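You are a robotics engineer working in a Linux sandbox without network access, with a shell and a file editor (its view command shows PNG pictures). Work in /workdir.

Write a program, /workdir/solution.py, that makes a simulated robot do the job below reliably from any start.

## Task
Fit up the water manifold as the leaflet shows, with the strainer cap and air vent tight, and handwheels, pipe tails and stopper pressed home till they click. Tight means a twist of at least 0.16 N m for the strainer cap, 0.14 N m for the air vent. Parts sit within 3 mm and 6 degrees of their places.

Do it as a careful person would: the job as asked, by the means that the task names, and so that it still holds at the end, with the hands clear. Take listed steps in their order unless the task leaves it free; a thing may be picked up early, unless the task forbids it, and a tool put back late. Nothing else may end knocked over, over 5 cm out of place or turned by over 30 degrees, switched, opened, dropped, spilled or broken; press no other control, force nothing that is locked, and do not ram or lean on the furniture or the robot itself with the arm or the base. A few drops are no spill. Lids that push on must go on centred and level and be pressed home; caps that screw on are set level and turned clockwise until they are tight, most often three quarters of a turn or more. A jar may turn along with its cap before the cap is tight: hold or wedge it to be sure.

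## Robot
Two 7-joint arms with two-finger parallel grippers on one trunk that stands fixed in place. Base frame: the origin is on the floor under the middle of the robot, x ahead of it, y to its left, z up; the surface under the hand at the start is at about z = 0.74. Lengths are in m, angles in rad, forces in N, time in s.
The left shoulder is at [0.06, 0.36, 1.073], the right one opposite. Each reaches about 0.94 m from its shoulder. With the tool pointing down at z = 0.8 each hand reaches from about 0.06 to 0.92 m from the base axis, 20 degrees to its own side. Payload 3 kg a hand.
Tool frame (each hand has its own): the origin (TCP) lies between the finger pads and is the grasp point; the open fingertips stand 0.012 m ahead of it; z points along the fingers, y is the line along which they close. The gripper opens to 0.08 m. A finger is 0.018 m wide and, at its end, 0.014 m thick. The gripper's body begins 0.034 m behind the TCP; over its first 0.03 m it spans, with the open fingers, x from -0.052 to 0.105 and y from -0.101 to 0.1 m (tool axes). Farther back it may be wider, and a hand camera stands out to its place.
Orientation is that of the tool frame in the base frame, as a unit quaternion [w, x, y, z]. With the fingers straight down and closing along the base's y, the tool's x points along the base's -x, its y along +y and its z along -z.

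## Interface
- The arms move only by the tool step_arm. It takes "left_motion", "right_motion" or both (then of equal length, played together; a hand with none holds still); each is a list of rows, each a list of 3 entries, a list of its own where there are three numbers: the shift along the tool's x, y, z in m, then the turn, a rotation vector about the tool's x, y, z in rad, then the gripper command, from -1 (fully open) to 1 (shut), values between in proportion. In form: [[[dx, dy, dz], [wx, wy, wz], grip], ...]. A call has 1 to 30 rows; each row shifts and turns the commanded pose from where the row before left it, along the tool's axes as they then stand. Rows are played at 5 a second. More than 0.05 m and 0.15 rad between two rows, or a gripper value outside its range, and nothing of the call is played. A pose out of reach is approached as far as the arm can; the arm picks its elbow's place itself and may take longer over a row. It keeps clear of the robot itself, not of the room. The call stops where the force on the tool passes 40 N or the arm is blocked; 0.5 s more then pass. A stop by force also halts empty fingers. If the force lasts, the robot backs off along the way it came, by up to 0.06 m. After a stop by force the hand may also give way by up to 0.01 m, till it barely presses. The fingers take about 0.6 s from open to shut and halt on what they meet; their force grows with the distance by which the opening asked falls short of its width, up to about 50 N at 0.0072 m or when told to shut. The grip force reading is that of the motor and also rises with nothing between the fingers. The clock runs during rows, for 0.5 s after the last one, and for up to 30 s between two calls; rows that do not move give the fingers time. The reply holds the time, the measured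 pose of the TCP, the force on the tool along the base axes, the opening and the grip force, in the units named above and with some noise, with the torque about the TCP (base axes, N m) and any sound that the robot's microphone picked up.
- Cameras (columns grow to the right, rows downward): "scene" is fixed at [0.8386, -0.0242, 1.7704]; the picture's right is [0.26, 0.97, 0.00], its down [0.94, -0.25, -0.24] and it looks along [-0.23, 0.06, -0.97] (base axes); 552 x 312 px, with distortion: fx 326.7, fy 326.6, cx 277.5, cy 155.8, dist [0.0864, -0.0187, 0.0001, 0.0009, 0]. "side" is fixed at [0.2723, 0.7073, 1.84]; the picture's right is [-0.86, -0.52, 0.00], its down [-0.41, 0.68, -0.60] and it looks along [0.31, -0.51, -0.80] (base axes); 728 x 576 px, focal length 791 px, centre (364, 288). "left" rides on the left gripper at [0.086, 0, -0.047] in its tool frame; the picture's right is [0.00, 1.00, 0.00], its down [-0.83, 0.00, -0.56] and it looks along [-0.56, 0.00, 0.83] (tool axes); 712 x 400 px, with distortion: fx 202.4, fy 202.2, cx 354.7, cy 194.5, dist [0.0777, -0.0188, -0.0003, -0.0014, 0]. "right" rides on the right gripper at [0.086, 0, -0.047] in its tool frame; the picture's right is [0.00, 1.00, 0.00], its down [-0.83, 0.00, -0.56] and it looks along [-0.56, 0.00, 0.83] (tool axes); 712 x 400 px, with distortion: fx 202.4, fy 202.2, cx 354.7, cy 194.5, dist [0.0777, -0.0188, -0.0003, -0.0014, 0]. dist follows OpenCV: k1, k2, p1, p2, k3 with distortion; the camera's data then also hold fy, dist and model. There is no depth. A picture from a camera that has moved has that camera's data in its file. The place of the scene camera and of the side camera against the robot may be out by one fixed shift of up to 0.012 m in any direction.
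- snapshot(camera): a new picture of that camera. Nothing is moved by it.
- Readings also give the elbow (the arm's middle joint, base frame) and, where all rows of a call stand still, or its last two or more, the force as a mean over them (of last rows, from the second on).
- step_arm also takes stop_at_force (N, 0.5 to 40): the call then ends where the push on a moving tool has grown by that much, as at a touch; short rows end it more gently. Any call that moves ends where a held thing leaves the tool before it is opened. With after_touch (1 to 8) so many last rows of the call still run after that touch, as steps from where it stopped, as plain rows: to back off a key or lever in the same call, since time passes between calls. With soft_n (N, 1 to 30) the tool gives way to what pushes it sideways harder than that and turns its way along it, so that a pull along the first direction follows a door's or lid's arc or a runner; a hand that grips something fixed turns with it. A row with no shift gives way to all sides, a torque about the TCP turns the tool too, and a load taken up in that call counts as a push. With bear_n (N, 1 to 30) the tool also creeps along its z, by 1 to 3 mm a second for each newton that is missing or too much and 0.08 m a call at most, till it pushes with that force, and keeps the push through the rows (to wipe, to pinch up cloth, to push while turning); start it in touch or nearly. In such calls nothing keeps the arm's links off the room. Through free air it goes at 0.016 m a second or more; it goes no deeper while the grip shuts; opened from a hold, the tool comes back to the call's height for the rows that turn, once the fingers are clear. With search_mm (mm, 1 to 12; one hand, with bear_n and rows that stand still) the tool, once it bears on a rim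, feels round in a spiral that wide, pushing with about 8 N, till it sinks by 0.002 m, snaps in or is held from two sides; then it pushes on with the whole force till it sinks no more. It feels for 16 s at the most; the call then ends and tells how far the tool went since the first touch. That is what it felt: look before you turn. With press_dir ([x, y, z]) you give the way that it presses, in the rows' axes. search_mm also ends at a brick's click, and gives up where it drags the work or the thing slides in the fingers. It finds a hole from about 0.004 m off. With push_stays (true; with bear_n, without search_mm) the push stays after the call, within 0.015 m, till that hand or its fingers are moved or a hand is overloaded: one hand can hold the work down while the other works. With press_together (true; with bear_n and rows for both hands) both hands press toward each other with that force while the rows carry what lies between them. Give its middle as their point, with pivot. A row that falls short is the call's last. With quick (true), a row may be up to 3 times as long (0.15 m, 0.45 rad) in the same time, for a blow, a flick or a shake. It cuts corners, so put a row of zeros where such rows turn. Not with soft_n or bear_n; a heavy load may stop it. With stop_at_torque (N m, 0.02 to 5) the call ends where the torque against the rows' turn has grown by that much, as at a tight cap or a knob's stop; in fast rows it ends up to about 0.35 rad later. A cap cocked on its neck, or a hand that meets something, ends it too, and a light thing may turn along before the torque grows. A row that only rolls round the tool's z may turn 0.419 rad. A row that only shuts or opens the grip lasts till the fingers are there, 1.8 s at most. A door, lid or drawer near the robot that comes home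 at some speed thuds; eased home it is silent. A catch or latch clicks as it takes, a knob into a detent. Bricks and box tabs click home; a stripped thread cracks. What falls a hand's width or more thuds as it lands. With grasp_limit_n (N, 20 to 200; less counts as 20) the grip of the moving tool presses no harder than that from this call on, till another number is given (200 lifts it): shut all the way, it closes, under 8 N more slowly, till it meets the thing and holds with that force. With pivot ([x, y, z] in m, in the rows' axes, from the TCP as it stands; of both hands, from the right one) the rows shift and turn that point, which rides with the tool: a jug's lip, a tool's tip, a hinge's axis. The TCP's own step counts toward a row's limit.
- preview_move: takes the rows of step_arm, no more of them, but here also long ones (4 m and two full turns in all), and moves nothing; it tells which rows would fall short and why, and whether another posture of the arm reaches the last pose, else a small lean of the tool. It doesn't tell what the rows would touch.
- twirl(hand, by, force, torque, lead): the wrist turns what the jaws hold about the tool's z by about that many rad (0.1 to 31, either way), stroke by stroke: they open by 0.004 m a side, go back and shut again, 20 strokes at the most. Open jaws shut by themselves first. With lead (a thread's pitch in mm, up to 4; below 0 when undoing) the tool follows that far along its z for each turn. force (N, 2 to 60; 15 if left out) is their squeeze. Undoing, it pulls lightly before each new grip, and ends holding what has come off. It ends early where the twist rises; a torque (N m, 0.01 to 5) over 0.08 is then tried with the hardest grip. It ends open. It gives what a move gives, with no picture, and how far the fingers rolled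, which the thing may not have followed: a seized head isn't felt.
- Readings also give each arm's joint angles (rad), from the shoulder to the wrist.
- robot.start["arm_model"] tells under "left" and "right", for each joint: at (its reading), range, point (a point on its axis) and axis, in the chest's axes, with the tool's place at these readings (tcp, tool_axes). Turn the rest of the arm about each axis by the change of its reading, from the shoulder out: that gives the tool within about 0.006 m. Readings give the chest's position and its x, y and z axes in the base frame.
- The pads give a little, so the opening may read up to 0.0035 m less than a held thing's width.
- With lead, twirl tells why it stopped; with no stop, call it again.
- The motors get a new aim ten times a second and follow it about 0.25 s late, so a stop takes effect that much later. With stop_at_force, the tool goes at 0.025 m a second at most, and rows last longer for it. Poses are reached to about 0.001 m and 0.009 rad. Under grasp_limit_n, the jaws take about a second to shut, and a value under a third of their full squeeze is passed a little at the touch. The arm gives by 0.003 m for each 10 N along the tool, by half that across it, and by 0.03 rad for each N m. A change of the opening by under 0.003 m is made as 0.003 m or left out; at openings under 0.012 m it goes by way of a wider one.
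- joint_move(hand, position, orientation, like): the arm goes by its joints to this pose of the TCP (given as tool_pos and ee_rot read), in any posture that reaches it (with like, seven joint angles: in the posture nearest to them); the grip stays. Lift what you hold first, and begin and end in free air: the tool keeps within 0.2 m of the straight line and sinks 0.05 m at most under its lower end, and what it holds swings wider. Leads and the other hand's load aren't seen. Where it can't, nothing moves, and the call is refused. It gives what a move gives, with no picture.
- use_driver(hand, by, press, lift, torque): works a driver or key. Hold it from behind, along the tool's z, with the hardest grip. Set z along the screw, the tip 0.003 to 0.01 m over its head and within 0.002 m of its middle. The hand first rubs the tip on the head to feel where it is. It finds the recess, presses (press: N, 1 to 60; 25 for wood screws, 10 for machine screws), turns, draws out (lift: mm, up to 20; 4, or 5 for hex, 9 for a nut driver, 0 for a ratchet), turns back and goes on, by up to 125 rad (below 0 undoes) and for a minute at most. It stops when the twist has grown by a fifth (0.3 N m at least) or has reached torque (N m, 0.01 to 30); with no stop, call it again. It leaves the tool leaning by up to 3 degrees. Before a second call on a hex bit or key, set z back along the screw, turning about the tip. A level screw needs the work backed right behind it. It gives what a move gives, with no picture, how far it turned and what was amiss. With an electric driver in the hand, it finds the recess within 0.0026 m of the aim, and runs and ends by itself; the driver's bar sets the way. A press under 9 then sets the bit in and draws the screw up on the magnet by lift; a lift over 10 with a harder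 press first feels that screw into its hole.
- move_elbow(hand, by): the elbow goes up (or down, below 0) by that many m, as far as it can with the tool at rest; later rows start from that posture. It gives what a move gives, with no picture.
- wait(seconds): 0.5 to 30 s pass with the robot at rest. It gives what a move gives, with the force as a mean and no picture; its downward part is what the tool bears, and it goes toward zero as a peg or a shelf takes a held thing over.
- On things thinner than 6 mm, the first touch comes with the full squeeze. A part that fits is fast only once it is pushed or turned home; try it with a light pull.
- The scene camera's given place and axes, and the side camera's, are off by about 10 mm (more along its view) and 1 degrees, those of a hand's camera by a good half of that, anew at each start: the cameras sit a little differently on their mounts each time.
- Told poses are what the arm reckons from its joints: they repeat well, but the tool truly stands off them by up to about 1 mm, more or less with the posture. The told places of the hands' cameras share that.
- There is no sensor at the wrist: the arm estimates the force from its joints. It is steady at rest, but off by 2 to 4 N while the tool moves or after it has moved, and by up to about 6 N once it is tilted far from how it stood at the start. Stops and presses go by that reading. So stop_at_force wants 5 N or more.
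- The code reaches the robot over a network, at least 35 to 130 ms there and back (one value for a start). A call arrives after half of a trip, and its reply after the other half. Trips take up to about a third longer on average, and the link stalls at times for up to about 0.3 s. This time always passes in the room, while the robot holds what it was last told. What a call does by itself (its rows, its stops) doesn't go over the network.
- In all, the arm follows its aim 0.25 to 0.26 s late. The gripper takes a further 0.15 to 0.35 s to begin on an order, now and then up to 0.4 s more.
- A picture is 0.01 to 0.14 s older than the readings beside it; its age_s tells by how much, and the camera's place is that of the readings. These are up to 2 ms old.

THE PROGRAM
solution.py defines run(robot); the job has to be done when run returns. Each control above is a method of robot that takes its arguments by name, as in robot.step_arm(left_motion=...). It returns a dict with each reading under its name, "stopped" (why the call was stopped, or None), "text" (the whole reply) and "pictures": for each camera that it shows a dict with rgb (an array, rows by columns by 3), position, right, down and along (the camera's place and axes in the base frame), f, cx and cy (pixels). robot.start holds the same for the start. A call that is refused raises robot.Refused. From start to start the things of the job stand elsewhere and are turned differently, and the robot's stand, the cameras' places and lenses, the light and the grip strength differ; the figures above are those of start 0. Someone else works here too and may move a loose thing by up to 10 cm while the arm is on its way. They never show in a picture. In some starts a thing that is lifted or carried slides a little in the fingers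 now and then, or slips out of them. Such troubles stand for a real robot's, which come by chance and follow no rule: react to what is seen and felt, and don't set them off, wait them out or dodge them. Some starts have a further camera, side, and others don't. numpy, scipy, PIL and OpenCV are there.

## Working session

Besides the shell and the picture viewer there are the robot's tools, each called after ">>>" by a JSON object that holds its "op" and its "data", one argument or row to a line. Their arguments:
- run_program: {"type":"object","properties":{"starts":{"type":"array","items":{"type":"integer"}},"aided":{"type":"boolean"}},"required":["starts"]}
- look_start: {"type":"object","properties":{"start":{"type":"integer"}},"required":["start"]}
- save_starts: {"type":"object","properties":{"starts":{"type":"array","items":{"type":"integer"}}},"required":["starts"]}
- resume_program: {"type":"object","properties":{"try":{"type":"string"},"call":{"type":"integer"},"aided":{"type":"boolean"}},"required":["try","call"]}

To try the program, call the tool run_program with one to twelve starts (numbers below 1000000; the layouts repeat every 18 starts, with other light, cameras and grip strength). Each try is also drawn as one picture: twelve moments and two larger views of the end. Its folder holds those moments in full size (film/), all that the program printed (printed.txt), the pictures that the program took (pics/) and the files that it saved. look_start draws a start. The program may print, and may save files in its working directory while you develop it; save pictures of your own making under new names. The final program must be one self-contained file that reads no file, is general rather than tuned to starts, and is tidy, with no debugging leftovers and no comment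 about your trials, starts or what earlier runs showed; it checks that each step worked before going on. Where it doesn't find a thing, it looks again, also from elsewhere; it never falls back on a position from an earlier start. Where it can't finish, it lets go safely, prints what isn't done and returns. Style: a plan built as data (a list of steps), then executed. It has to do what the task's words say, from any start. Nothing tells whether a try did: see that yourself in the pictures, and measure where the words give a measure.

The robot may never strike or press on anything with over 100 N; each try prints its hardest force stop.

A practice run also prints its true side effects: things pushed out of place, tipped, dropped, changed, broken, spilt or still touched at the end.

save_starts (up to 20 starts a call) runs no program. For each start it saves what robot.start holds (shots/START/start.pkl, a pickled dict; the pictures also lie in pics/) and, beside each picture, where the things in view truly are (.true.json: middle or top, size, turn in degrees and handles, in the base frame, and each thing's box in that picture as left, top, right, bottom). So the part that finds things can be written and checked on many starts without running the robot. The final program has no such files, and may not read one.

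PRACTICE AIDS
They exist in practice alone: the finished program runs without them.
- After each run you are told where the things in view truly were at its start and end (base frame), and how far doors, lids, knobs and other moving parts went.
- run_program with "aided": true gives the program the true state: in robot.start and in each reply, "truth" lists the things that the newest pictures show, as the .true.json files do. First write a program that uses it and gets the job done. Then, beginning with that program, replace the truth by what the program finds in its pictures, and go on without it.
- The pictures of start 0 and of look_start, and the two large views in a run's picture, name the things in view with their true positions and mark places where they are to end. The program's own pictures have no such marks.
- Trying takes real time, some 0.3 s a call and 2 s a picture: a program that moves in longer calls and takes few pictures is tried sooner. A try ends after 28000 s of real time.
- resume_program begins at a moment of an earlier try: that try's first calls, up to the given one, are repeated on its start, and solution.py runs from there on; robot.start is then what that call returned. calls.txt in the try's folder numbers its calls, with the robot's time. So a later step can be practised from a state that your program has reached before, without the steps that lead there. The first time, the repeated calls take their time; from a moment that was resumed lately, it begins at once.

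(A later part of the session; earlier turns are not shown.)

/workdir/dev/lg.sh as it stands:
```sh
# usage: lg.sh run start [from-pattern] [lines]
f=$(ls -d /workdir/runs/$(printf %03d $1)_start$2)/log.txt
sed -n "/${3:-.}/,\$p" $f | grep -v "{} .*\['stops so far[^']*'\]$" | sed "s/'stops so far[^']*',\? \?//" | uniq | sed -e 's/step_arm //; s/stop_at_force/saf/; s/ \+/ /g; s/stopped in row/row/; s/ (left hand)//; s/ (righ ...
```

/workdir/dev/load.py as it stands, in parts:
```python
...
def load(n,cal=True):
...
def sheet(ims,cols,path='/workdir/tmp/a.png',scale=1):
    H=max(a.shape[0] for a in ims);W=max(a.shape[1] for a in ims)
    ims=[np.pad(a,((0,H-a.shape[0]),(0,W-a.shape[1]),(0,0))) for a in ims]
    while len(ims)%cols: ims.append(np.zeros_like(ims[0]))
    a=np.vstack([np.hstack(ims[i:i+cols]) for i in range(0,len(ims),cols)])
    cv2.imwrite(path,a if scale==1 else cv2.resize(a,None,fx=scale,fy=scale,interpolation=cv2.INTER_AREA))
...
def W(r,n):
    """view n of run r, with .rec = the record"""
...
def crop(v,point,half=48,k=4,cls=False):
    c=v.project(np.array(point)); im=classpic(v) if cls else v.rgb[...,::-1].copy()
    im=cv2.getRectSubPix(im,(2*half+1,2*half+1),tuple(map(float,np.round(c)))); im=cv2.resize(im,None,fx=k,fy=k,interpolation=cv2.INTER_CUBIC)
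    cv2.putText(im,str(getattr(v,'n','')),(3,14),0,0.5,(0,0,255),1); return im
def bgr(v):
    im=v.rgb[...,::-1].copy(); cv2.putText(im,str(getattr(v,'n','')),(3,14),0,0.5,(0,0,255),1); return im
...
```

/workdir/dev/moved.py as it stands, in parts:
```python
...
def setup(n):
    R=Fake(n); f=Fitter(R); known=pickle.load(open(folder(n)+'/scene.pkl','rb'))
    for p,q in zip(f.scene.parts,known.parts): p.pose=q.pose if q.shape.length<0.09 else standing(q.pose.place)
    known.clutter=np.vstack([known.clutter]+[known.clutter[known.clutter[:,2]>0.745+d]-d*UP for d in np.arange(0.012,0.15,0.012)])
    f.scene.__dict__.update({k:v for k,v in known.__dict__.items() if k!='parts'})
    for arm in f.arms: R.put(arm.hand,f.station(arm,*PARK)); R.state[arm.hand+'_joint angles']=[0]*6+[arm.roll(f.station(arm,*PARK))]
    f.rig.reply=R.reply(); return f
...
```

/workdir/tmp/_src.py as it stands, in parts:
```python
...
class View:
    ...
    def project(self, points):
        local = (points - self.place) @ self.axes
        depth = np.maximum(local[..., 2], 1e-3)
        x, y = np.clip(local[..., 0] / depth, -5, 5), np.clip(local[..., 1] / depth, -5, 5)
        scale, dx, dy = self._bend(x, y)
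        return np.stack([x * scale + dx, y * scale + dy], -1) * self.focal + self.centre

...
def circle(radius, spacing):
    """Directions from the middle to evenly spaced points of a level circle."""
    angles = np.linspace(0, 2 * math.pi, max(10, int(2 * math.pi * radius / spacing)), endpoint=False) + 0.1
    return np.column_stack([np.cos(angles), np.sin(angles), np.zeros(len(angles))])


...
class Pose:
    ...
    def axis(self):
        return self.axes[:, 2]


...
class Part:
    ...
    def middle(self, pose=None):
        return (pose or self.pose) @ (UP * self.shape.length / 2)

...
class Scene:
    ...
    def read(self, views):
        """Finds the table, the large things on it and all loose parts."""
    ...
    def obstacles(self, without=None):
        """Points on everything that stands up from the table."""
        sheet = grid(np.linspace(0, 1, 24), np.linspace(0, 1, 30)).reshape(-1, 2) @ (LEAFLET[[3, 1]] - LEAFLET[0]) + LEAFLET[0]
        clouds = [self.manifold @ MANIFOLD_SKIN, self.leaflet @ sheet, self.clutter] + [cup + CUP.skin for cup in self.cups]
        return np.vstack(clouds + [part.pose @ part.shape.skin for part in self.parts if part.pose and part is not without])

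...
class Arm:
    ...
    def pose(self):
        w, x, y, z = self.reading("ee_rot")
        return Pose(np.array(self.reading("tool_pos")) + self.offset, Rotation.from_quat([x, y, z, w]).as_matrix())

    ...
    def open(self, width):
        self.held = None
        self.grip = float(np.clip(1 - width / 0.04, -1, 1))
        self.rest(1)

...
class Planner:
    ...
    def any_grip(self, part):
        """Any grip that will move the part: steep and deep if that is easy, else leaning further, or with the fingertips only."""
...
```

```bash
cd /workdir && cat src/b_view.py; ls runs/019_start60; W=200 bash dev/lg.sh 19 60 "=== stopper" 40
```

```text
# ---------------------------------------------------------------- pictures

# Each colour is a few clusters: share, then middle and spread of
# (log red/green, log blue/green, log green) once the table's wood looks like WOOD.
WOOD = np.array([210.0, 180.0, 160.0], np.float32)
COLOURS = {
    "wood": [(0.45, 0.18, -0.16, 5.18, 0.025, 0.035, 0.13), (0.5, 0.14, -0.10, 5.24, 0.02, 0.03, 0.12),
             (0.1, 0.18, -0.17, 4.75, 0.04, 0.05, 0.25)],
    "board": [(0.1, -0.19, -0.10, 4.55, 0.04, 0.035, 0.25), (0.9, -0.17, -0.08, 4.99, 0.035, 0.035, 0.17)],
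    "white": [(0.2, 0.04, 0.0, 5.05, 0.035, 0.05, 0.13), (0.8, 0.04, 0.03, 5.38, 0.025, 0.035, 0.15)],
    "grey": [(0.1, -0.17, -0.11, 4.09, 0.05, 0.04, 0.18), (0.45, -0.11, -0.07, 4.37, 0.05, 0.035, 0.17)],
    "dun": [(0.08, 0.125, -0.10, 4.53, 0.035, 0.035, 0.13)],
    "black": [(0.3, -0.12, -0.06, 3.5, 0.07, 0.07, 0.26), (0.15, 0.01, 0.0, 3.7, 0.06, 0.05, 0.3),
              (0.6, 0.04, 0.04, 4.35, 0.04, 0.04, 0.27)],
    "brass": [(0.2, 0.0, -0.61, 4.37, 0.06, 0.10, 0.2), (0.08, 0.34, -0.79, 4.41, 0.05, 0.13, 0.21),
              (0.2, 0.27, -0.57, 4.74, 0.04, 0.07, 0.2), (0.38, 0.22, -0.48, 5.08, 0.04, 0.05, 0.21),
              (0.14, 0.09, -0.29, 5.46, 0.04, 0.12, 0.12)],
    "bore": [(0.3, 0.45, -0.8, 3.4, 0.12, 0.3, 0.3)],
    "blue": [(0.6, -0.48, 0.56, 4.29, 0.12, 0.08, 0.35), (0.4, -0.26, 0.44, 4.4, 0.09, 0.08, 0.4)],
    "green": [(0.5, -0.76, -0.60, 4.5, 0.11, 0.07, 0.35), (0.5, -0.57, -0.46, 4.85, 0.10, 0.07, 0.3)],
    "yellow": [(0.6, 0.29, -1.39, 4.8, 0.05, 0.18, 0.28), (0.3, 0.26, -1.04, 4.96, 0.04, 0.12, 0.3),
               (0.15, 0.17, -0.75, 5.35, 0.05, 0.14, 0.16)],
    "red": [(0.6, 0.71, -0.54, 4.31, 0.12, 0.17, 0.46), (0.3, 0.8, -0.05, 3.9, 0.2, 0.1, 0.35)],
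    "neutral": [],
}
# Edges, shade and highlights of the first colour pass for the second, which then counts this much.
KIN = {("yellow", "brass"): 0.75, ("yellow", "bore"): 0.7, ("brass", "yellow"): 0.3, ("black", "grey"): 0.55, ("grey", "black"): 0.5,
       ("grey", "dun"): 1.0, ("neutral", "white"): 1.0, ("neutral", "black"): 1.0, ("neutral", "grey"): 1.0}
SHADE = {name: index for index, name in enumerate(COLOURS)}


class Camera:
    """What is learnt about a hand camera: how it sits on the hand and how it tints."""

    def __init__(self):
        self.told_place = np.array([0.086, 0.0, -0.047])
        self.told_axes = frame(np.array([-0.562, 0, 0.827]), np.array([0, 1.0, 0]))
        self.mount = np.zeros(6)
        self.tint = np.ones(3, np.float32)
        self.exposure = 1.0


class View:
    """One picture of a hand camera, with the pose and opening of that hand."""

    def __init__(self, picture, camera, opening):
        self.camera, self.opening = camera, opening
        self.rgb = np.asarray(picture["rgb"])
        self.focal = np.array([picture["f"], picture.get("fy", picture["f"])])
        self.centre = np.array([picture["cx"], picture["cy"]])
        self.dist = picture.get("dist", [0.0] * 5)
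        self.told_place = np.array(picture["position"], float)
        u, _, vt = np.linalg.svd(np.array([picture["right"], picture["down"], picture["along"]]).T)
        self.told_axes = u @ vt
        self.nearest = np.full(self.rgb.shape[:2], np.inf, np.float32)
        self.remount()

    def remount(self):
        self.place = self.told_place + self.told_axes @ self.camera.mount[:3]
        self.axes = self.told_axes @ turn(self.camera.mount[3:])
        self.tool_axes = self.told_axes @ self.camera.told_axes.T
        self.tool_place = self.told_place - self.tool_axes @ self.camera.told_place

    def _bend(self, x, y):
        k1, k2, p1, p2 = self.dist[:4]
        r2 = np.minimum(x * x + y * y, 4.2)
        return 1 + k1 * r2 + k2 * r2 * r2, 2 * p1 * x * y + p2 * (r2 + 2 * x * x), p1 * (r2 + 2 * y * y) + 2 * p2 * x * y

    def project(self, points):
        local = (points - self.place) @ self.axes
        depth = np.maximum(local[..., 2], 1e-3)
        x, y = np.clip(local[..., 0] / depth, -5, 5), np.clip(local[..., 1] / depth, -5, 5)
        scale, dx, dy = self._bend(x, y)
        return np.stack([x * scale + dx, y * scale + dy], -1) * self.focal + self.centre

    def rays(self, pixels):
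        """Directions in the camera's axes."""
        bent = (pixels - self.centre) / self.focal
        x, y = bent[..., 0], bent[..., 1]
        for _ in range(12):
            scale, dx, dy = self._bend(x, y)
            x, y = (bent[..., 0] - dx) / scale, (bent[..., 1] - dy) / scale
        return np.stack([x, y, np.ones_like(x)], -1)

    def table_colours(self):
        """The colours seen in the direction of the table."""
        spots = grid(np.arange(0.45, 0.85, 0.005), np.arange(-0.5, 0.5, 0.005), [TABLE])
        pixels = self.project(spots.reshape(-1, 3))
        return self.rgb[self.cells(pixels[self.free[self.cells(pixels)] > 0])].astype(np.float32)

    @cached_property
    def free(self):
        """1 where the picture shows the room and not the hand itself."""
        mask = np.zeros(self.rgb.shape[:2], np.uint8)
        mask[2:-2, 2:-2] = 1
        hidden = finger_boxes(self.opening) + [((-0.02, y, -0.05), (0.022, y + 0.03, -0.032)) for y in np.arange(-0.12, 0.1, 0.03)]
        for low, high in hidden:
            corners = grid(*zip(np.subtract(low, 0.7 * MM), np.add(high, 0.7 * MM))).reshape(-1, 3)
            pixels = self.project(self.tool_place + corners @ self.tool_axes.T)
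            cv2.fillConvexPoly(mask, cv2.convexHull(np.round(pixels).astype(np.int32)), 0)
        return mask

    @cached_property
    def shades(self):
        """For each pixel, how likely each colour is, from 0 to 255."""
        seen = self.table_colours()
        wood = seen[wood_like(seen / self.camera.tint)]
        if len(wood) > 600:
            self.camera.exposure = float(np.median(wood[:, 1]) / WOOD[1])
        smooth = cv2.GaussianBlur(self.rgb, (0, 0), 0.6).astype(np.float32)
        red, green, blue = cv2.split(np.log(smooth / (self.camera.tint * self.camera.exposure) + 8))
        warmth, coolness = red - green, blue - green
        burnt = smooth[..., 0] > 250
        likely = np.zeros((len(COLOURS),) + green.shape, np.float32)
        for name, clusters in COLOURS.items():
            for share, *numbers in clusters:
                traits = np.where(burnt, np.maximum(warmth, numbers[0]), warmth), coolness, green
                apart = 1 + sum(((t - m) / s) ** 2 for t, m, s in zip(traits, numbers[:3], numbers[3:])) / 6
                likely[SHADE[name]] += share / math.prod(numbers[3:]) / (np.square(np.square(apart)) * np.sqrt(apart))
        likely *= 255 / (likely.sum(0) + 1e-3)
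        shades = likely.copy()
        for (name, kin), share in KIN.items():
            shades[SHADE[name]] += share * likely[SHADE[kin]]
        return shades.astype(np.uint8)

    @cached_property
    def slopes(self):
        """How fast the colour changes from column to column, and from row to row."""
        smooth = np.log(cv2.GaussianBlur(self.rgb.astype(np.float32), (0, 0), 0.8) + 20)
        return cv2.Sobel(smooth, -1, 1, 0) / 8, cv2.Sobel(smooth, -1, 0, 1) / 8

    def screen(self, skin):
        """Notes how near the things with these points on their skins stand, since they hide what is behind them."""
        self.nearest[:] = np.inf
        distance = np.linalg.norm(skin - self.place, axis=1)
        ahead = np.flatnonzero((skin - self.place) @ self.axes[:, 2] > 0.4 * distance)
        ahead = ahead[np.argsort(-distance[ahead])]
        for pixel, far in zip(np.round(self.project(skin[ahead])).astype(int).tolist(), distance[ahead].tolist()):
            cv2.circle(self.nearest, pixel, int(2.5 + 0.55 / far), far, -1)

    def shows(self, points):
        cells = self.cells(self.project(points))
        return (self.free[cells] > 0) & (np.linalg.norm(points - self.place, axis=-1) < self.nearest[cells] + 0.012)

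    def cells(self, pixels):
        """Row and column indices of these pixels; those outside fall on the picture's masked border."""
        whole = (pixels + 0.5).astype(np.int32)
        return np.clip(whole[..., 1], 0, self.rgb.shape[0] - 1), np.clip(whole[..., 0], 0, self.rgb.shape[1] - 1)


def finger_boxes(opening):
    """The fingers as boxes (lowest and highest corner) in the tool's axes."""
    boxes = []
    for inner, outer, back, front in ((0, 0.0145, -0.008, 0.0125), (0.002, 0.021, -0.020, -0.008), (0.002, 0.027, -0.036, -0.020)):
        for side in (1, -1):
            low, high = sorted(side * (opening / 2 + y) for y in (inner, outer))
            boxes.append(((-0.010, low, back), (0.010, high, front)))
    return boxes


def sample(image, pixels):
    """The image at these (column, row) places, zero outside it."""
    flat = pixels.reshape(-1, 2).astype(np.float32)
    rows = np.resize(flat, (len(flat) // 1000 + 1, 1000, 2))
    values = cv2.remap(image, rows, None, cv2.INTER_LINEAR)
    return values.reshape((-1,) + image.shape[2:])[:len(flat)].reshape(pixels.shape[:-1] + image.shape[2:])


def wood_like(rgb):
    red, green, blue = np.moveaxis(rgb.astype(np.float32), -1, 0)
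    return (red > 1.07 * green) & (red < 1.3 * green) & (blue > 0.75 * green) & (blue < 0.98 * green) & (green > 95)


def grain_map(view, table):
    """The table's grain as seen from above, and where the view shows it well."""
    pixels = view.project(table)
    column, row = pixels[..., 0], pixels[..., 1]
    offset = table - view.place
    distance = np.linalg.norm(offset, axis=-1)
    good = (abs(column - 356) < 336) & (row > 3) & (row < 340) & ((row < 245) | (abs(column - 356) < 50))
    good &= (offset @ view.axes[:, 2] > 0.5 * distance) & (-offset[..., 2] > 0.55 * distance)
    rgb = sample(view.rgb, pixels)
    good &= cv2.blur((wood_like(rgb / view.camera.tint) | (rgb[..., 0] > 250)).astype(np.float32), (15, 15)) > 0.6
    grey = np.log(rgb.mean(-1, dtype=np.float32) + 10)
    grain = cv2.GaussianBlur(grey, (0, 0), 1) - cv2.GaussianBlur(grey, (0, 0), 5)
    return grain, cv2.erode(good.astype(np.uint8), np.ones((31, 31), np.uint8))


def grain_matches(views, reach):
    """Pairs of rays from two views to the same spot of the table."""
    table = grid(np.arange(0.28, 1.0, MM), np.arange(-0.66, 0.66, MM), [TABLE])[:, :, 0]
    maps = [grain_map(view, table) for view in views]
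    half, edge, found = 12, 12 + reach, []
    for i, (grain, good) in enumerate(maps):
        corners = cv2.goodFeaturesToTrack(grain, 80, 0.02, 20, mask=good, blockSize=9)
        for c, r in [] if corners is None else corners.reshape(-1, 2).astype(int):
            if min(r, c) < edge or r >= grain.shape[0] - edge or c >= grain.shape[1] - edge:
                continue
            patch = grain[r - half:r + half + 1, c - half:c + half + 1]
            for j, (other, other_good) in enumerate(maps):
                if j == i or not other_good[r, c]:
                    continue
                fit = cv2.matchTemplate(other[r - edge:r + edge + 1, c - edge:c + edge + 1], patch, cv2.TM_CCOEFF_NORMED)
                _, best, _, (b, a) = cv2.minMaxLoc(fit)
                if best > 0.78 and min(a, b) > 0 and max(a, b) < 2 * reach:
                    shift = [a + peak_offset(*fit[a - 1:a + 2, b]) - reach, b + peak_offset(*fit[a, b - 1:b + 2]) - reach, 0]
                    found.append((i, j, views[i].project(table[r, c]), views[j].project(table[r, c] + np.array(shift) * MM)))
    if len(found) < 40:
        raise Trouble("too little of the table's grain was seen to set up the cameras")
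    first, second, here, there = (np.array(column) for column in zip(*found))
    for k, view in enumerate(views):
        here[first == k] = view.rays(here[first == k])[:, :2]
        there[second == k] = view.rays(there[second == k])[:, :2]
    return (first, np.c_[here, np.ones(len(here))]), (second, np.c_[there, np.ones(len(there))])


def peak_offset(before, at, after):
    return 0.5 * (before - after) / np.minimum(before - 2 * at + after, -1e-9)


def calibrate(views, cameras):
    """Finds how the cameras sit on their mounts: the table's grain must coincide in all views."""
    def on_table(index, rays):
        places = np.array([view.place for view in views])[index]
        rays = np.einsum("nij,nj->ni", np.array([view.axes for view in views])[index], rays)
        return places[:, :2] + rays[:, :2] * ((TABLE - places[:, 2]) / rays[:, 2])[:, None]

    def residuals(mounts, pairs):
        for camera, mount in zip(cameras, mounts.reshape(-1, 6)):
            camera.mount = mount
        for view in views:
            view.remount()
        return np.r_[softened((on_table(*pairs[0]) - on_table(*pairs[1])).ravel() / (0.4 * MM)), mounts / 0.01]

    mounts = np.zeros(6 * len(cameras))
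    for reach in (28, 6, 4):
        pairs = grain_matches(views, reach)
        mounts = least_squares(residuals, mounts, args=(pairs,), x_scale=1e-3, max_nfev=30).x
        residuals(mounts, pairs)
    return pairs, np.median(abs(on_table(*pairs[0]) - on_table(*pairs[1])))


def balance(views, cameras):
    """Finds each camera's colour cast from the wood of the table, the commonest warm colour in view."""
    for camera in cameras:
        seen = np.vstack([view.table_colours() for view in views if view.camera is camera])
        seen = seen[(seen.max(1) < 250) & (seen[:, 1] > 90)]
        warmth = seen[:, 0] / (seen[:, 2] + 1)
        wood = (warmth > np.quantile(warmth, 0.5)) & (warmth < np.quantile(warmth, 0.85))
        for _ in range(3):
            camera.tint = np.median(seen[wood] / seen[wood, 1:2], 0) / (WOOD / WOOD[1])
            wood = wood_like(seen / camera.tint)
calls.txt
film
film.png
log.txt
pics
printed.txt
solution.py
w000.pkl
w001.pkl
w002.pkl
w003.pkl
w004.pkl
w005.pkl
w006.pkl
w007.pkl
w008.pkl
w009.pkl
w010.pkl
w011.pkl
w012.pkl
w013.pkl
w014.pkl
w015.pkl
w016.pkl
w017.pkl
w018.pkl
w019.pkl
w020.pkl
w021.pkl
w022.pkl
w023.pkl
w024.pkl
w025.pkl
w026.pkl
w027.pkl
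w028.pkl
w029.pkl
w030.pkl
w031.pkl
w032.pkl
w033.pkl
w034.pkl
w035.pkl
w036.pkl
w037.pkl
w038.pkl
w039.pkl
w040.pkl
w041.pkl
w042.pkl
w043.pkl
w044.pkl
w045.pkl
w046.pkl
w047.pkl
w048.pkl
w049.pkl
w050.pkl
w051.pkl
w052.pkl
w053.pkl
w054.pkl
w055.pkl
w056.pkl
w057.pkl
w058.pkl
w059.pkl
w060.pkl
w061.pkl
w062.pkl
w063.pkl
w064.pkl
w065.pkl
w066.pkl
w067.pkl
w068.pkl
w069.pkl
w070.pkl
w071.pkl
w072.pkl
w073.pkl
w074.pkl
w075.pkl
w076.pkl
w077.pkl
w078.pkl
w079.pkl
w080.pkl
w081.pkl
w082.pkl
w083.pkl
w084.pkl
w085.pkl
w086.pkl
w087.pkl
w088.pkl
w089.pkl
w090.pkl
w091.pkl
w092.pkl
w093.pkl
w094.pkl
w095.pkl
w096.pkl
w097.pkl
w098.pkl
w099.pkl
w100.pkl
w101.pkl
w102.pkl
w103.pkl
w104.pkl
w105.pkl
w106.pkl
w107.pkl
w108.pkl
w109.pkl
w110.pkl
w111.pkl
w112.pkl
w113.pkl
w114.pkl
w115.pkl
w116.pkl
w117.pkl
w118.pkl
w119.pkl
w120.pkl
[257|722] fit ==================== stopper
[262|732] confirm -> w47 True [ 707.49 -424.33 758.67] z[ 0.63 0.77 -0.01] T [ 0.51 0.51 -0.45] tilt 90
[262|732] take right stopper [ 711.8 -419. 764.6] yaw 51 tilt 19.7 cost 4.4 w 15/21
[265|745] . right {'saf': 9} [ 711.8 -419.9 764.6] F [0.2, -0.2, 0.3] o 0.0212 []
Fitting the stopper: the fingers shut at 0 mm on the stopper; trying again.
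[268|748] survey 
[302|811] survey -> manifold [622.94 -65.27 740. ] stopper [722.0, -498.0, 758.0]; yellow pipe tail [662.0, -350.0, 798.0]
[302|811] fit ==================== yellow pipe tail
[305|829] confirm -> w62 True [ 662.83 -350.42 747.97] T [ 0.83 0.58 -0.03] tilt 0
[305|829] take right yellow pipe tail [ 662.8 -350.4 828. ] yaw -60 tilt 0.0 cost 0.7 w 15/31
[308|838] . right {'saf': 9} [ 662.5 -350.7 828.2] F [-0.1, 0.7, 1.0] o 0.0307 []
[312|844] check_hold -> w63 ok hold [ 0.4 0.53 79.55] z[ 0. -0. -1.] T [1.75 1.09 0.07] tilt 0
[312|844] mm -> w63 0.80 [623.93 -65.41] yaw -89.95
[313|847] . right {'saf': 6} [588.3 -94.8 891.4] F [-0.5, 0.0, 0.9] o 0.0151 []
[314|848] . right {'saf': 6} [588.4 -95. 885.9] F [-0.4, 0.5, 1.0] o 0.0151 []
[315|850] . right {'saf': 6} [588. -94. 865.4] F [0.9, -0.6, 1.3] o 0.0151 ['row 9 FORCE']
[315|850] depth -> 18.6 lateral [ 0. -0.13] [589.1 -93.8 865.4] yaw -41 tilt 0.3
[316|853] . right {'saf': 25} [588.3 -94.1 864.4] F [-0.6, -1.1, 0.7] o 0.0151 ['heard: snap', 'row 7 FORCE']
[320|857] mm -> w64 0.74 [623.85 -65.52] yaw -89.87
[320|857] see_in_seat -> w64 rise 0.7 T [0.91 0.4 0.65] tilt 0
[320|857] fit ==================== stopper
Fitting the stopper: the fingers cannot get at the stopper; trying again.
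[320|857] survey 
[354|923] survey -> manifold [623. -65.31 740. ] stopper [722.0, -497.0, 758.0]
[354|923] fit ==================== stopper
Fitting the stopper: the fingers cannot get at the stopper; trying again.
[354|923] survey 
[388|999] survey -> manifold [623.01 -65.3 740. ] stopper [722.0, -497.0, 759.0]
[388|999] fit ==================== stopper
Fitting the stopper: the fingers cannot get at the stopper; trying again.
[388|999] survey 
[422|1077] survey -> manifold [622.87 -65.28 740. ] stopper [722.0, -497.0, 758.0]
[422|1077] fit ==================== stopper
Fitting the stopper: the fingers cannot get at the stopper; trying again.
[422|1077] survey 
[456|1154] survey -> manifold [623.06 -65.33 740. ] stopper [722.0, -497.0, 758.0]
[456|1154] fit ==================== stopper
Stopping: the fingers cannot get at the stopper.
Not fitted: stopper.
```

```bash
cd /workdir && cat > dev/x.py <<'E'
from load import *
ims=[]
for n in range(48,62):
    v=W('19s60',n)
    p=np.array([.722,-.497,.758]); uv=v.project(p)
    if 20<uv[0]<690 and 20<uv[1]<380 and v.hand=='right': ims.append(crop(v,p,80,3))
sheet(ims[:4],2)
E
cd dev && python x.py; cat ../src/c_shapes.py | sed -n 1,120p
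```

```text
# ---------------------------------------------------------------- shapes, and fitting them to pictures

@dataclass
class Probes:
    """Points on edges, the way out across each edge, and the colour that lies inside."""
    points: np.ndarray
    normals: np.ndarray
    shades: np.ndarray

    def __add__(self, other):
        return Probes(np.vstack([self.points, other.points]), np.vstack([self.normals, other.normals]),
                      np.r_[self.shades, other.shades].astype(int))

    def __getitem__(self, keep):
        return Probes(self.points[keep], self.normals[keep], self.shades[keep])

    def moved(self, place, axes):
        return Probes(place + self.points @ axes.T, self.normals @ axes.T, self.shades)


NO_PROBES = Probes(np.zeros((0, 3)), np.zeros((0, 3)), np.zeros(0, int))


def edge_probes(points, tangents, outward, colour, eye):
    normals = unit(np.cross(tangents, points - eye))
    normals *= np.sign(np.sum(normals * outward, -1, keepdims=True))
    return Probes(points, normals, np.full(len(points), SHADE[colour]))


def circle(radius, spacing):
    """Directions from the middle to evenly spaced points of a level circle."""
    angles = np.linspace(0, 2 * math.pi, max(10, int(2 * math.pi * radius / spacing)), endpoint=False) + 0.1
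    return np.column_stack([np.cos(angles), np.sin(angles), np.zeros(len(angles))])


def ring_probes(middle, radius, colour, eye, outward=1):
    radial = circle(radius, 2.5 * MM)
    return edge_probes(middle + radius * radial, np.cross(UP, radial), outward * radial, colour, eye)


def outline_probes(corners, colour, eye, spacing=6 * MM):
    """Probes along the sides of a flat convex polygon."""
    probes = NO_PROBES
    for start, end in zip(corners, np.roll(corners, -1, 0)):
        length = np.linalg.norm(end - start)
        points = start + np.arange(spacing, length - spacing / 2, spacing)[:, None] * unit(end - start)
        probes += edge_probes(points, unit(end - start), (start + end) / 2 - corners.mean(0), colour, eye)
    return probes


class Turned:
    """A solid of revolution about z with its foot at the origin, given in mm.

    bands: (low, its radius, high, its radius, colour); "own" stands for the part's own colour.
    marks: rings on the end faces, as (height, radius, colour inside).
    rims: sharp edges, as (height, radius).
    lying: the angles at which its axis rises when it lies on its side.
    grip, give: the heights at which it is held to be fitted, and to be handed to the other hand.
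    """

    def __init__(self, bands, marks=(), rims=(), lying=(0,), grip=0, give=0):
        self.grip, self.give, self.rims = grip * MM, give * MM, np.array(rims) * MM
        self.bands = np.array([band[:4] for band in bands]) * MM
        self.colours = [band[4] for band in bands]
        self.marks = [(height * MM, radius * MM, colour) for height, radius, colour in marks]
        self.length = self.bands[-1, 2]
        self.radius = self.bands[:, [1, 3]].max()
        self.lying = [math.radians(rise) for rise in lying]
        self.skin = np.vstack([height * UP + radius * circle(radius, 4 * MM)
                               for low, r0, high, r1 in self.bands
                               for height, radius in np.linspace((low, r0), (high, r1), 2 + int((high - low) / (5 * MM)))])

    def radii(self, heights):
        return np.interp(heights, self.bands[:, [0, 2]].ravel(), self.bands[:, [1, 3]].ravel())

    def lowest(self, rise):
        """How far the solid reaches under its foot's middle when its axis rises by this sine."""
        heights, radii = self.bands[:, [0, 2]], self.bands[:, [1, 3]]
        return np.max(radii * math.sqrt(max(0.0, 1 - rise * rise)) - heights * rise)

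    def blocks(self, eye, points, share=9.0):
        """Whether the line from the eye to each point meets the solid within this share of the way."""
        low, r0, high, r1 = self.bands.T
        way = points - eye
        down = np.where(abs(way[:, 2:]) < 1e-9, 1e-9, way[:, 2:])
        enter, leave = np.sort([(low - eye[2]) / down, (high - eye[2]) / down], axis=0)
        slope = (r1 - r0) / (high - low)
        start, growth = r0 + slope * (eye[2] - low), slope * down
        a = np.sum(way[:, :2] ** 2, 1, keepdims=True) - growth ** 2
        b = (way[:, :2] @ eye[:2])[:, None] - start * growth
        c = eye[:2] @ eye[:2] - start ** 2
        leave = np.minimum(leave, share)
        nearest = np.clip(-b / np.maximum(a, 1e-12), enter, leave)
        return np.any([((a * t + 2 * b) * t + c < 0) & (enter < leave) for t in (enter, leave, nearest)], axis=(0, 2))

    def silhouette(self, eye, own):
        facing, far = unit(eye * [1, 1, 0] + [1e-9, 0, 0]), math.hypot(*eye[:2]) + 1e-9
        rows = []
        for (low, r0, high, r1), colour in zip(self.bands, self.colours):
            shade = SHADE[own if colour == "own" else colour]
            for height, radius in ((low, r0), (high, r1)):
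                radial = circle(radius, 3 * MM)
                rows.append((height * UP + radius * radial, np.cross(UP, radial), shade))
            slope = (r1 - r0) / (high - low)
            cosine = (r0 + slope * (eye[2] - low)) / far
            heights = np.arange(low + 1.5 * MM, high - MM, 3 * MM)[:, None]
            for side in (1, -1) if abs(cosine) < 1 else ():
                radial = cosine * facing + side * math.sqrt(1 - cosine ** 2) * np.cross(UP, facing)
                points = heights * UP + (r0 + slope * (heights - low)) * radial
                rows.append((points, np.tile(UP + slope * radial, (len(points), 1)), shade))
        points, tangents = (np.vstack([row[k] for row in rows]) for k in (0, 1))
        shades = np.concatenate([np.full(len(row[0]), row[2]) for row in rows])
        normals = unit(np.cross(tangents, points - eye))
        both = Probes(points, normals, shades) + Probes(points, -normals, shades)
        return both[~self.blocks(eye, both.points + 0.1 * MM * both.normals)]

    def creases(self, eye):
        """Probes on the sharp rims that face the eye."""
```

View /workdir/tmp/a.png

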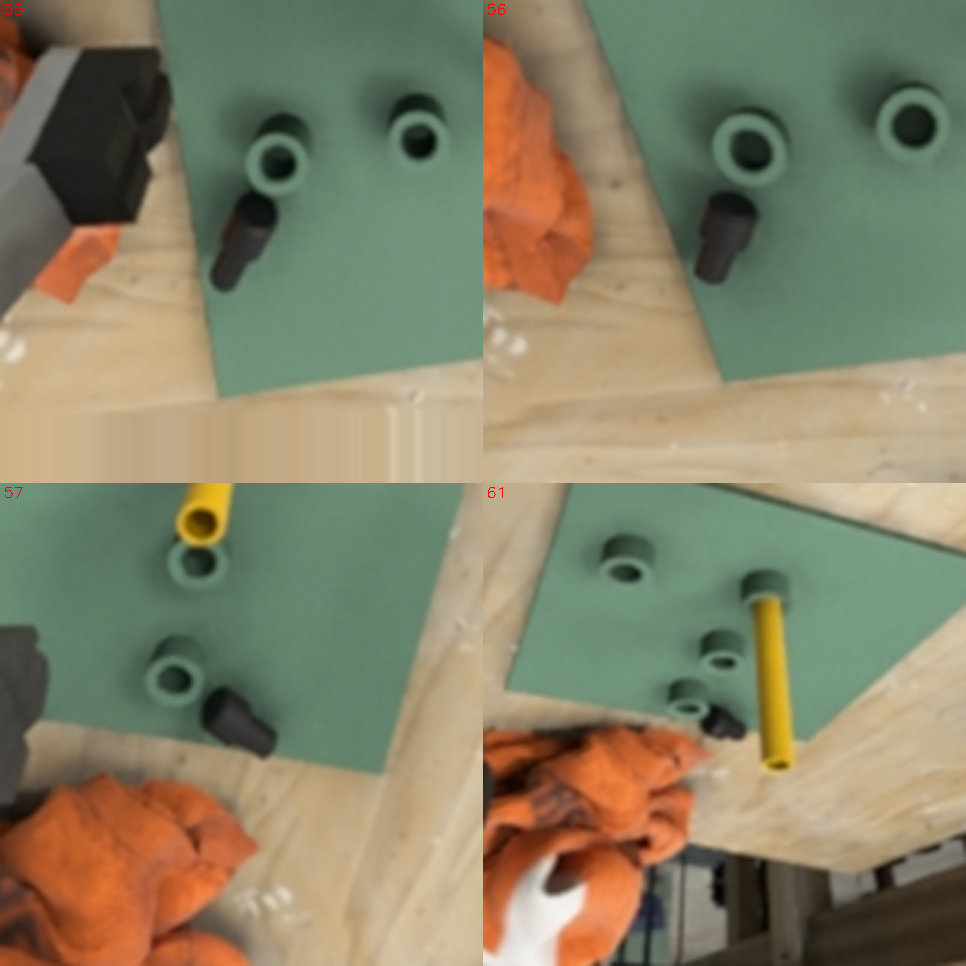

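```bash
cd /workdir/dev && cat > x.py <<'E'
from load import *
from moved import setup
from S import *
import pickle
f=setup(24)
vs=[W('19s60',n) for n in range(65,79)]
print([v.hand[0] for v in vs])
v=vs[0]
sc=f.scene
sc.table[:]=0
for p in sc.parts:
    p.pose=Pose(*v.rec['parts'][p.name]); p.fitted=p.name!='stopper'
sc.manifold=Pose(*v.rec['manifold'])
v0=W('19s60',14)
sc.cups=np.array([v0.rec['parts'][c+' pipe tail'][0] for c in('blue','green','yellow')])
sc.read(vs)
p=f.parts['stopper']; print(p.pose.place,p.pose.axis,sc.cups)
print(f.planner.any_grip(p))
pickle.dump(sc,open('/workdir/tmp/s60.pkl','wb'))
c=sc.clutter; d=np.linalg.norm((c-p.middle())[:,:2],axis=1)
for r in np.arange(0.03,0.14,0.01): print(r, c[d<r,2].max(initial=0))
import matplotlib; matplotlib.use('Agg'); import matplotlib.pyplot as plt
o=sc.obstacles(); o=o[np.argsort(o[:,2])]; plt.figure(figsize=(8,7)); plt.scatter(o[:,0],o[:,1],c=o[:,2],s=14,vmax=0.86); plt.colorbar(); plt.axis('equal'); plt.xlim(.55,.9); plt.ylim(-.7,-.35); plt.savefig('/workdir/tmp/a.png')
E
python x.py
```

```text
['l', 'l', 'l', 'l', 'l', 'l', 'l', 'r', 'r', 'r', 'r', 'r', 'r', 'r']
[ 0.74  -0.507  0.755] [-0.879  0.446  0.168] [[ 0.682 -0.479  0.748]
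 [ 0.672 -0.415  0.748]
 [ 0.662 -0.351  0.748]
 [ 0.583 -0.363  0.748]]
None
0.03 0.0
0.04 0.0
0.05 0.0
0.060000000000000005 0.0
0.07 0.888
0.08000000000000002 0.888
0.09000000000000001 0.888
0.1 0.888
0.11000000000000001 0.888
0.12000000000000002 0.888
0.13 0.888
0.14 0.888Traceback (most recent call last):
  File "/workdir/dev/x.py", line 22, in <module>
    import matplotlib; matplotlib.use('Agg'); import matplotlib.pyplot as plt
    ^^^^^^^^^^^^^^^^^
ModuleNotFoundError: No module named 'matplotlib'
```

```bash
cd /workdir/dev && cat > x.py <<'E'
from load import *
from S import *
sc=pickle.load(open('/workdir/tmp/s60.pkl','rb'))
def hmap(o):
    im=np.full((700,700,3),255,np.uint8)
    for q in o[np.argsort(o[:,2])]:
        col=cv2.applyColorMap(np.uint8([[np.clip((q[2]-.74)/.16,0,1)*255]]),cv2.COLORMAP_JET)[0,0].tolist()
        cv2.circle(im,(int((-.3-q[1])*1400),int((1.0-q[0])*1400)),5,col,-1)
    return im
vs=[W('19s60',n) for n in (72,73,74,75,76,77,78)]
print([t for t in W('19s60',72).rec['truth'] if 'shirt' in t['name'].lower()] or [t['name'] for t in W('19s60',72).rec['truth']])
sheet([hmap(sc.obstacles())]+[cv2.resize(bgr(v),(700,393)) for v in (vs[0],vs[1],vs[2])],2)
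E
python x.py
```

```text
[{'name': 'orange work t-shirt', 'centre': [0.662, -0.669, 0.784], 'corners': [[0.591, -0.758, 0.743], [0.81, -0.733, 0.747], [0.763, -0.584, 0.742], [0.586, -0.605, 0.801]], 'top_z': 0.884, 'own_corners': [[0.67, -0.762, 0.743], [0.644, -0.658, 0.742], [0.791, -0.749, 0.752], [0.603, -0.737, 0.741]], 'lies_open': 0.12, 'neck': [0.694, -0.558, 0.745]}]
```

View /workdir/tmp/a.png

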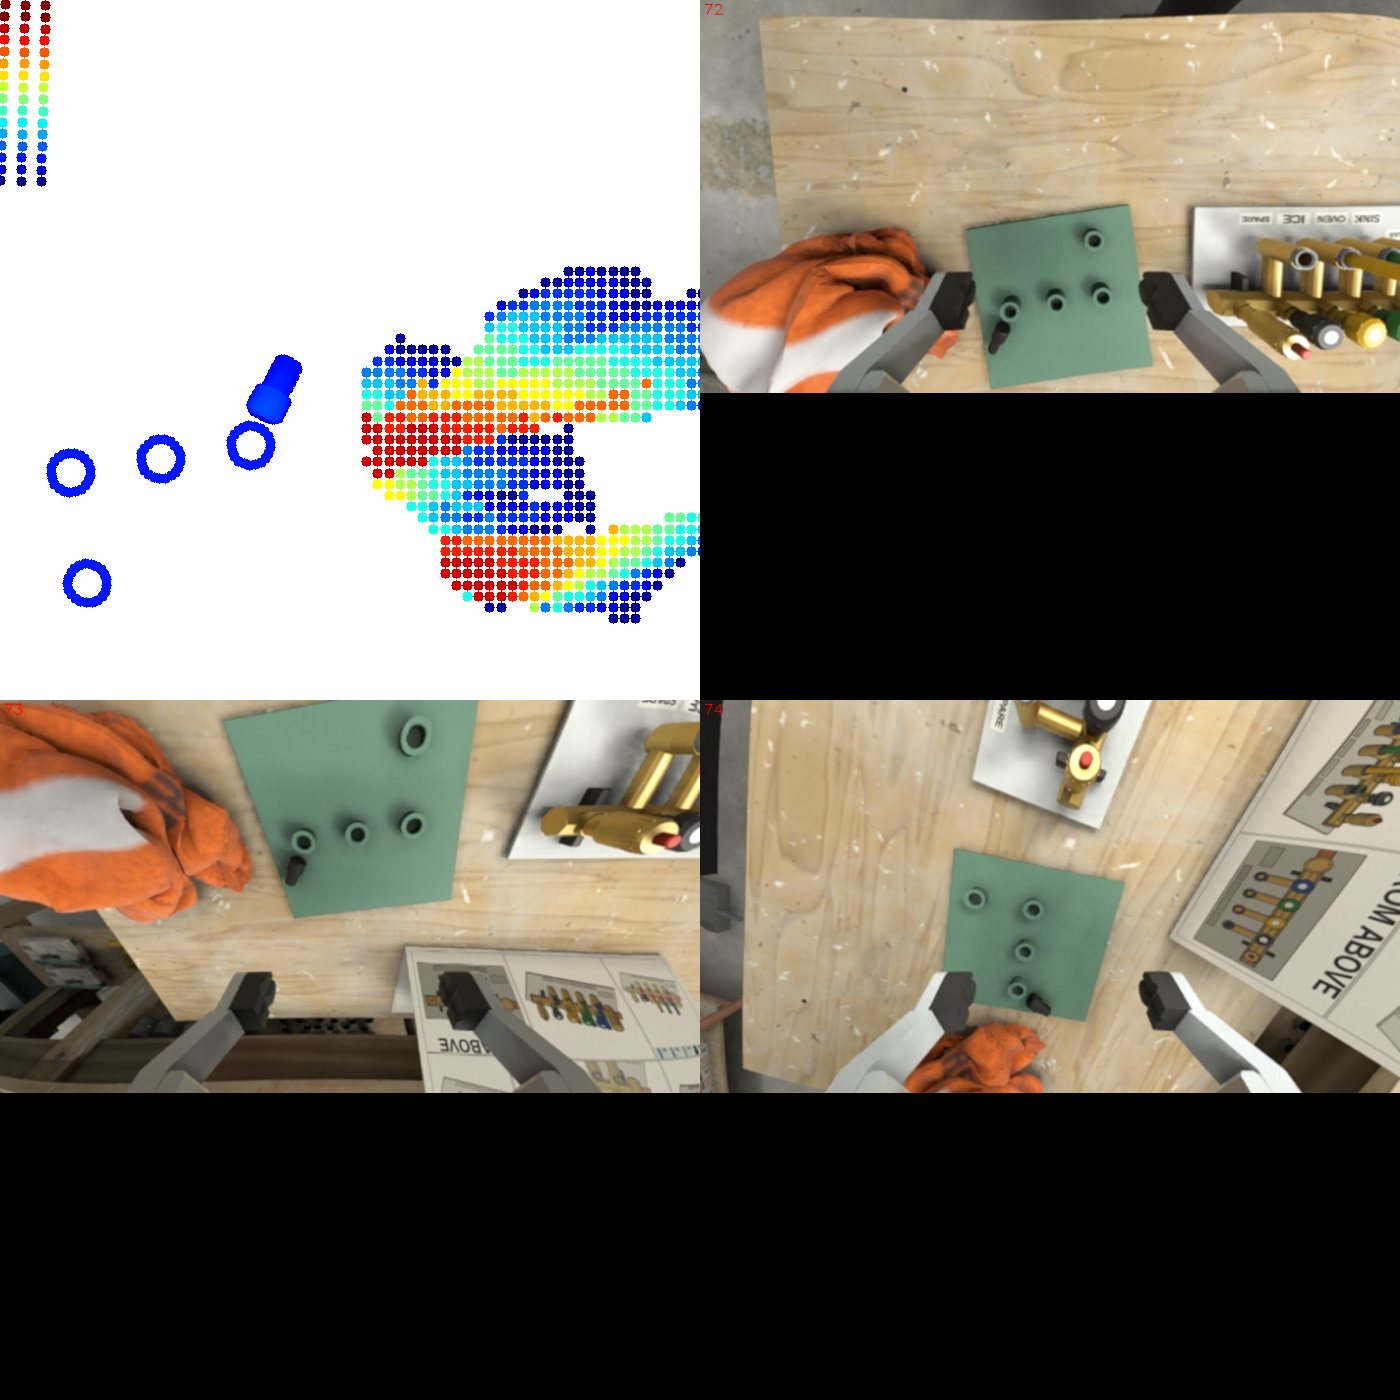

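```bash
cd /workdir/dev && cat > x.py <<'E'
from load import *
from S import *
ims=[]
for n in range(18,36):
    cams,vs,T=load(n)
    others=[t for t in T if t['name'] not in ('handwheel','pipe tail','blanking stopper','strainer','strainer cap','air vent')]
    sh=[t for t in others if 'shirt' in t['name']]
    print(n,[t['name'] for t in others],[(t['centre'],t['top_z']) for t in sh])
    if sh:
        c=np.array(sh[0]['centre']); v=min([v for v in vs if 'sur' in v.name],key=lambda v:np.linalg.norm(v.project(c)-[356,170]))
        ims.append(cv2.resize(bgr(v),None,fx=.55,fy=.55))
sheet(ims,3)
E
python x.py; sed -n 1,200p /workdir/runs/012_start3/log.txt | grep -n -i -A14 "twirl" | cut -c1-220 | head -60
```

```text
18 ['water manifold', 'pipe board', 'valve parts board', 'orange work t-shirt', 'leaflet'] [([0.712, -0.619, 0.784], 0.884)]
19 ['water manifold', 'pipe board', 'valve parts board', 'leaflet', 'orange work t-shirt'] [([0.662, -0.719, 0.784], 0.884)]
20 ['water manifold', 'pipe board', 'valve parts board', 'orange work t-shirt', 'leaflet'] [([0.612, -0.668, 0.784], 0.884)]
21 ['water manifold', 'pipe board', 'valve parts board', 'leaflet', 'orange work t-shirt'] [([0.612, -0.618, 0.784], 0.884)]
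22 ['water manifold', 'valve parts board', 'pipe board', 'orange work t-shirt', 'leaflet'] [([0.612, -0.768, 0.784], 0.884)]
23 ['water manifold', 'valve parts board', 'pipe board', 'orange work t-shirt', 'leaflet'] [([0.612, -0.768, 0.784], 0.884)]
24 ['water manifold', 'valve parts board', 'pipe board', 'leaflet', 'orange work t-shirt'] [([0.662, -0.669, 0.784], 0.884)]
25 ['water manifold', 'valve parts board', 'pipe board', 'orange work t-shirt', 'leaflet'] [([0.712, -0.669, 0.784], 0.884)]
26 ['water manifold', 'valve parts board', 'pipe board', 'leaflet', 'orange work t-shirt'] [([0.612, -0.769, 0.784], 0.884)]
27 ['water manifold', 'valve parts board', 'orange work t-shirt', 'pipe board', 'leaflet'] [([0.612, -0.618, 0.784], 0.884)]
28 ['water manifold', 'valve parts board', 'pipe board', 'orange work t-shirt', 'leaflet'] [([0.662, -0.668, 0.784], 0.884)]
29 ['water manifold', 'pipe board', 'valve parts board', 'leaflet', 'orange work t-shirt'] [([0.662, -0.669, 0.784], 0.884)]
30 ['water manifold', 'valve parts board', 'pipe board', 'orange work t-shirt', 'leaflet'] [([0.662, -0.719, 0.784], 0.884)]
31 ['water manifold', 'pipe board', 'leaflet', 'valve parts board', 'orange work t-shirt'] [([0.612, -0.669, 0.784], 0.884)]
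32 ['water manifold', 'valve parts board', 'pipe board', 'orange work t-shirt', 'leaflet'] [([0.662, -0.719, 0.784], 0.884)]
33 ['water manifold', 'valve parts board', 'pipe board', 'leaflet', 'orange work t-shirt'] [([0.662, -0.669, 0.784], 0.884)]
34 ['water manifold', 'valve parts board', 'pipe board', 'orange work t-shirt', 'leaflet'] [([0.662, -0.619, 0.784], 0.884)]
35 ['water manifold', 'pipe board', 'leaflet', 'valve parts board', 'orange work t-shirt'] [([0.712, -0.568, 0.784], 0.884)]
23:[71|135]    . twirl left {'by': 31, 'force': 20, 'torque': 0.32, 'lead': 1.5} [701.2 -85.5 821.4] F [2.1, -3.1, -10.7] o 0.0376 ['stops so far: 1, the hardest at 40 N', 'stopped: the force on the tool passed its limit
24-Fitting the strainer cap: the strainer cap did not come tight: the force on the tool passed its limit at 40 N (the readings are from after the stop); the commanded pose is now the measured one.
25-[72|137]   . step_arm left {} [700.5 -86.1 821.2] F [-6.5, 2.7, 2.0] o 0.0449 ['stops so far: 1, the hardest at 40 N']
26-[73|138]   . step_arm left {} [703.5 -86.1 871.4] F [1.8, -1.4, -1.8] o 0.0455 ['stops so far: 1, the hardest at 40 N']
27-[73|138] survey 
28-[74|139]    . step_arm left {} [703.4 -86.4 870.2] F [1.9, -1.3, -1.7] o 0.0799 ['stops so far: 1, the hardest at 40 N']
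29-[75|143]    . step_arm left {} [548.7 419.7 949.6] F [0.0, -1.4, -1.1] o 0.0799 ['stops so far: 1, the hardest at 40 N']
30-[77|145]    . step_arm left {} [699.6 420.1 949.8] F [1.8, -0.7, -0.5] o 0.0799 ['stops so far: 1, the hardest at 40 N']
31-[79|147]    . step_arm left {} [678.4 319.2 949.7] F [1.3, -0.6, -0.3] o 0.0799 ['stops so far: 1, the hardest at 40 N']
32-[81|153]    . step_arm left {} [679.8 220.2 949.6] F [0.5, 0.4, 0.9] o 0.0799 ['stops so far: 1, the hardest at 40 N']
33-[83|156]    . step_arm left {} [678.5  58.9 949.3] F [2.0, 1.1, 0.1] o 0.0799 ['stops so far: 1, the hardest at 40 N']
34-[85|158]    . step_arm left {} [548.5 100.  949.9] F [1.7, 0.0, -0.1] o 0.0799 ['stops so far: 1, the hardest at 40 N']
35-[87|162]    . step_arm left {} [548.7 199.9 929.8] F [1.2, 0.2, -1.2] o 0.0799 ['stops so far: 1, the hardest at 40 N']
36-[89|167]    . step_arm left {} [ 449.7  499.  1050.3] F [0.9, -0.6, -0.7] o 0.0799 ['stops so far: 1, the hardest at 40 N']
37-[91|168]    . step_arm right {} [ 450.1 -499.9 1048.7] F [-0.2, 1.4, -0.1] o 0.0799 ['stops so far: 1, the hardest at 40 N']
--
101:[183|449]    . twirl left {'by': 31, 'force': 20, 'torque': 0.32, 'lead': 1.5} [709.9 -87.6 815.9] F [0.9, 0.1, 0.9] o 0.0581 ['stops so far: 1, the hardest at 40 N', 'fingers rolled: 19.199', 'strokes: 8', 'stopped:
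102-[184|450]    . step_arm left {} [709.9 -87.6 815.9] F [1.0, 0.0, 0.8] o 0.0482 ['stops so far: 1, the hardest at 40 N']
103-[185|451]    . step_arm left {} [709.6 -87.7 866.4] F [2.0, -0.9, 2.2] o 0.0482 ['stops so far: 1, the hardest at 40 N']
104-[186|453]    . step_arm left {} [709.6 -87.5 865.8] F [1.8, -1.2, 1.5] o 0.0799 ['stops so far: 1, the hardest at 40 N']
105-[187|453]   measure_manifold -> w61 0.72 [606.49 -16.03 740.26] yaw 160.73 off [ 0.85 -0.47  0.57]
106-[187|453]  check_seated -> w61 | vs truth [ 0.22  0.33 -0.5 ] tilt 0
107-[187|453] fit ==================== air vent
108-[188|454]    . step_arm left {} [709.6 -87.5 865.8] F [1.7, -1.1, 1.4] o 0.0799 ['stops so far: 1, the hardest at 40 N']
109-[189|457]    . step_arm left {} [759.1 322.7 821.7] F [1.6, -0.4, 0.8] o 0.0799 ['stops so far: 1, the hardest at 40 N']
110-[191|460]     . step_arm left {} [753.  321.8 872.7] F [1.4, 0.1, 0.2] o 0.0799 ['stops so far: 1, the hardest at 40 N']
111-[192|460]  confirm -> w63 True [780.49 325.68 761.61] z[-0.99 -0.15 -0.  ] | vs truth [ 0.82  0.39 -0.48] tilt 90
112-[192|460]  take left air vent [763.7 323.1 762. ] yaw -171 tilt 0.2 cost 0.6 w 28/44
113-[193|464]     . step_arm left {} [762.5 322.8 790.6] F [2.8, 0.1, 1.8] o 0.0799 ['stops so far: 1, the hardest at 40 N']
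114-[194|465]     . step_arm left {} [762.4 322.8 790.6] F [2.9, 0.0, 1.9] o 0.0439 ['stops so far: 1, the hardest at 40 N']
115-[195|467]     . step_arm left {'stop_at_force': 9} [762.5 322.8 762.1] F [1.7, -1.3, 2.6] o 0.0439 ['stops so far: 1, the hardest at 40 N']
--
155:[228|596]    . twirl right {'by': 31, 'force': 20, 'torque': 0.28, 'lead': 1.5} [475.8  -6.9 833.6] F [-0.4, 0.2, -0.7] o 0.0422 ['stops so far: 1, the hardest at 40 N', 'fingers rolled: 18.151', 'strokes: 8', 'stopp
156-[229|598]    . step_arm right {} [475.8  -6.8 833.6] F [-0.3, 0.1, -0.6] o 0.0452 ['stops so far: 1, the hardest at 40 N']
157-[230|599]    . step_arm right {} [476.   -7.3 883.7] F [1.4, 2.0, 0.1] o 0.0452 ['stops so far: 1, the hardest at 40 N']
158-[231|600]    . step_arm right {} [476.1  -7.2 883.6] F [1.4, 2.0, 0.2] o 0.0799 ['stops so far: 1, the hardest at 40 N']
159-[232|600]   measure_manifold -> w68 0.72 [606.85 -16.62 739.78] yaw 160.72 off [ 0.52 -0.91 -0.18]
160-[232|600]  check_seated -> w68 | vs truth [ 2.24 -1.71 -1.  ] tilt 0
161-[232|600] fit ==================== blue handwheel
162-[233|606]    . step_arm right {} [ 448.1 -498.8 1050.5] F [1.4, 3.2, 1.3] o 0.0799 ['stops so far: 1, the hardest at 40 N']
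163-[235|609]    . step_arm left {} [ 449.6  500.6 1049.9] F [1.8, -1.2, 1.1] o 0.0799 ['stops so far: 1, the hardest at 40 N']
164-[236|612]    . step_arm left {} [597.1 396.5 831.2] F [2.1, 0.0, 1.6] o 0.0799 ['stops so far: 1, the hardest at 40 N']
165-[237|612]  confirm -> w69 True [598.45 396.67 748.16] z[0. 0. 1.] | vs truth [1.45 0.67 0.66] tilt 0
166-[237|612]  take left blue handwheel [598.5 396.7 771.2] yaw -0 tilt 0.0 cost 1.4 w 32/48
167-[238|615]     . step_arm left {} [597.4 396.7 800. ] F [1.7, -1.2, 1.7] o 0.0799 ['stops so far: 1, the hardest at 40 N']
168-[239|616]     . step_arm left {} [597.4 396.4 800.1] F [1.9, -1.1, 1.6] o 0.0479 ['stops so far: 1, the hardest at 40 N']
169-[240|618]     . step_arm left {'stop_at_force': 9} [597.2 396.  771.5] F [1.6, -0.6, 1.6] o 0.0479 ['stops so far: 1, the hardest at 40 N']
```

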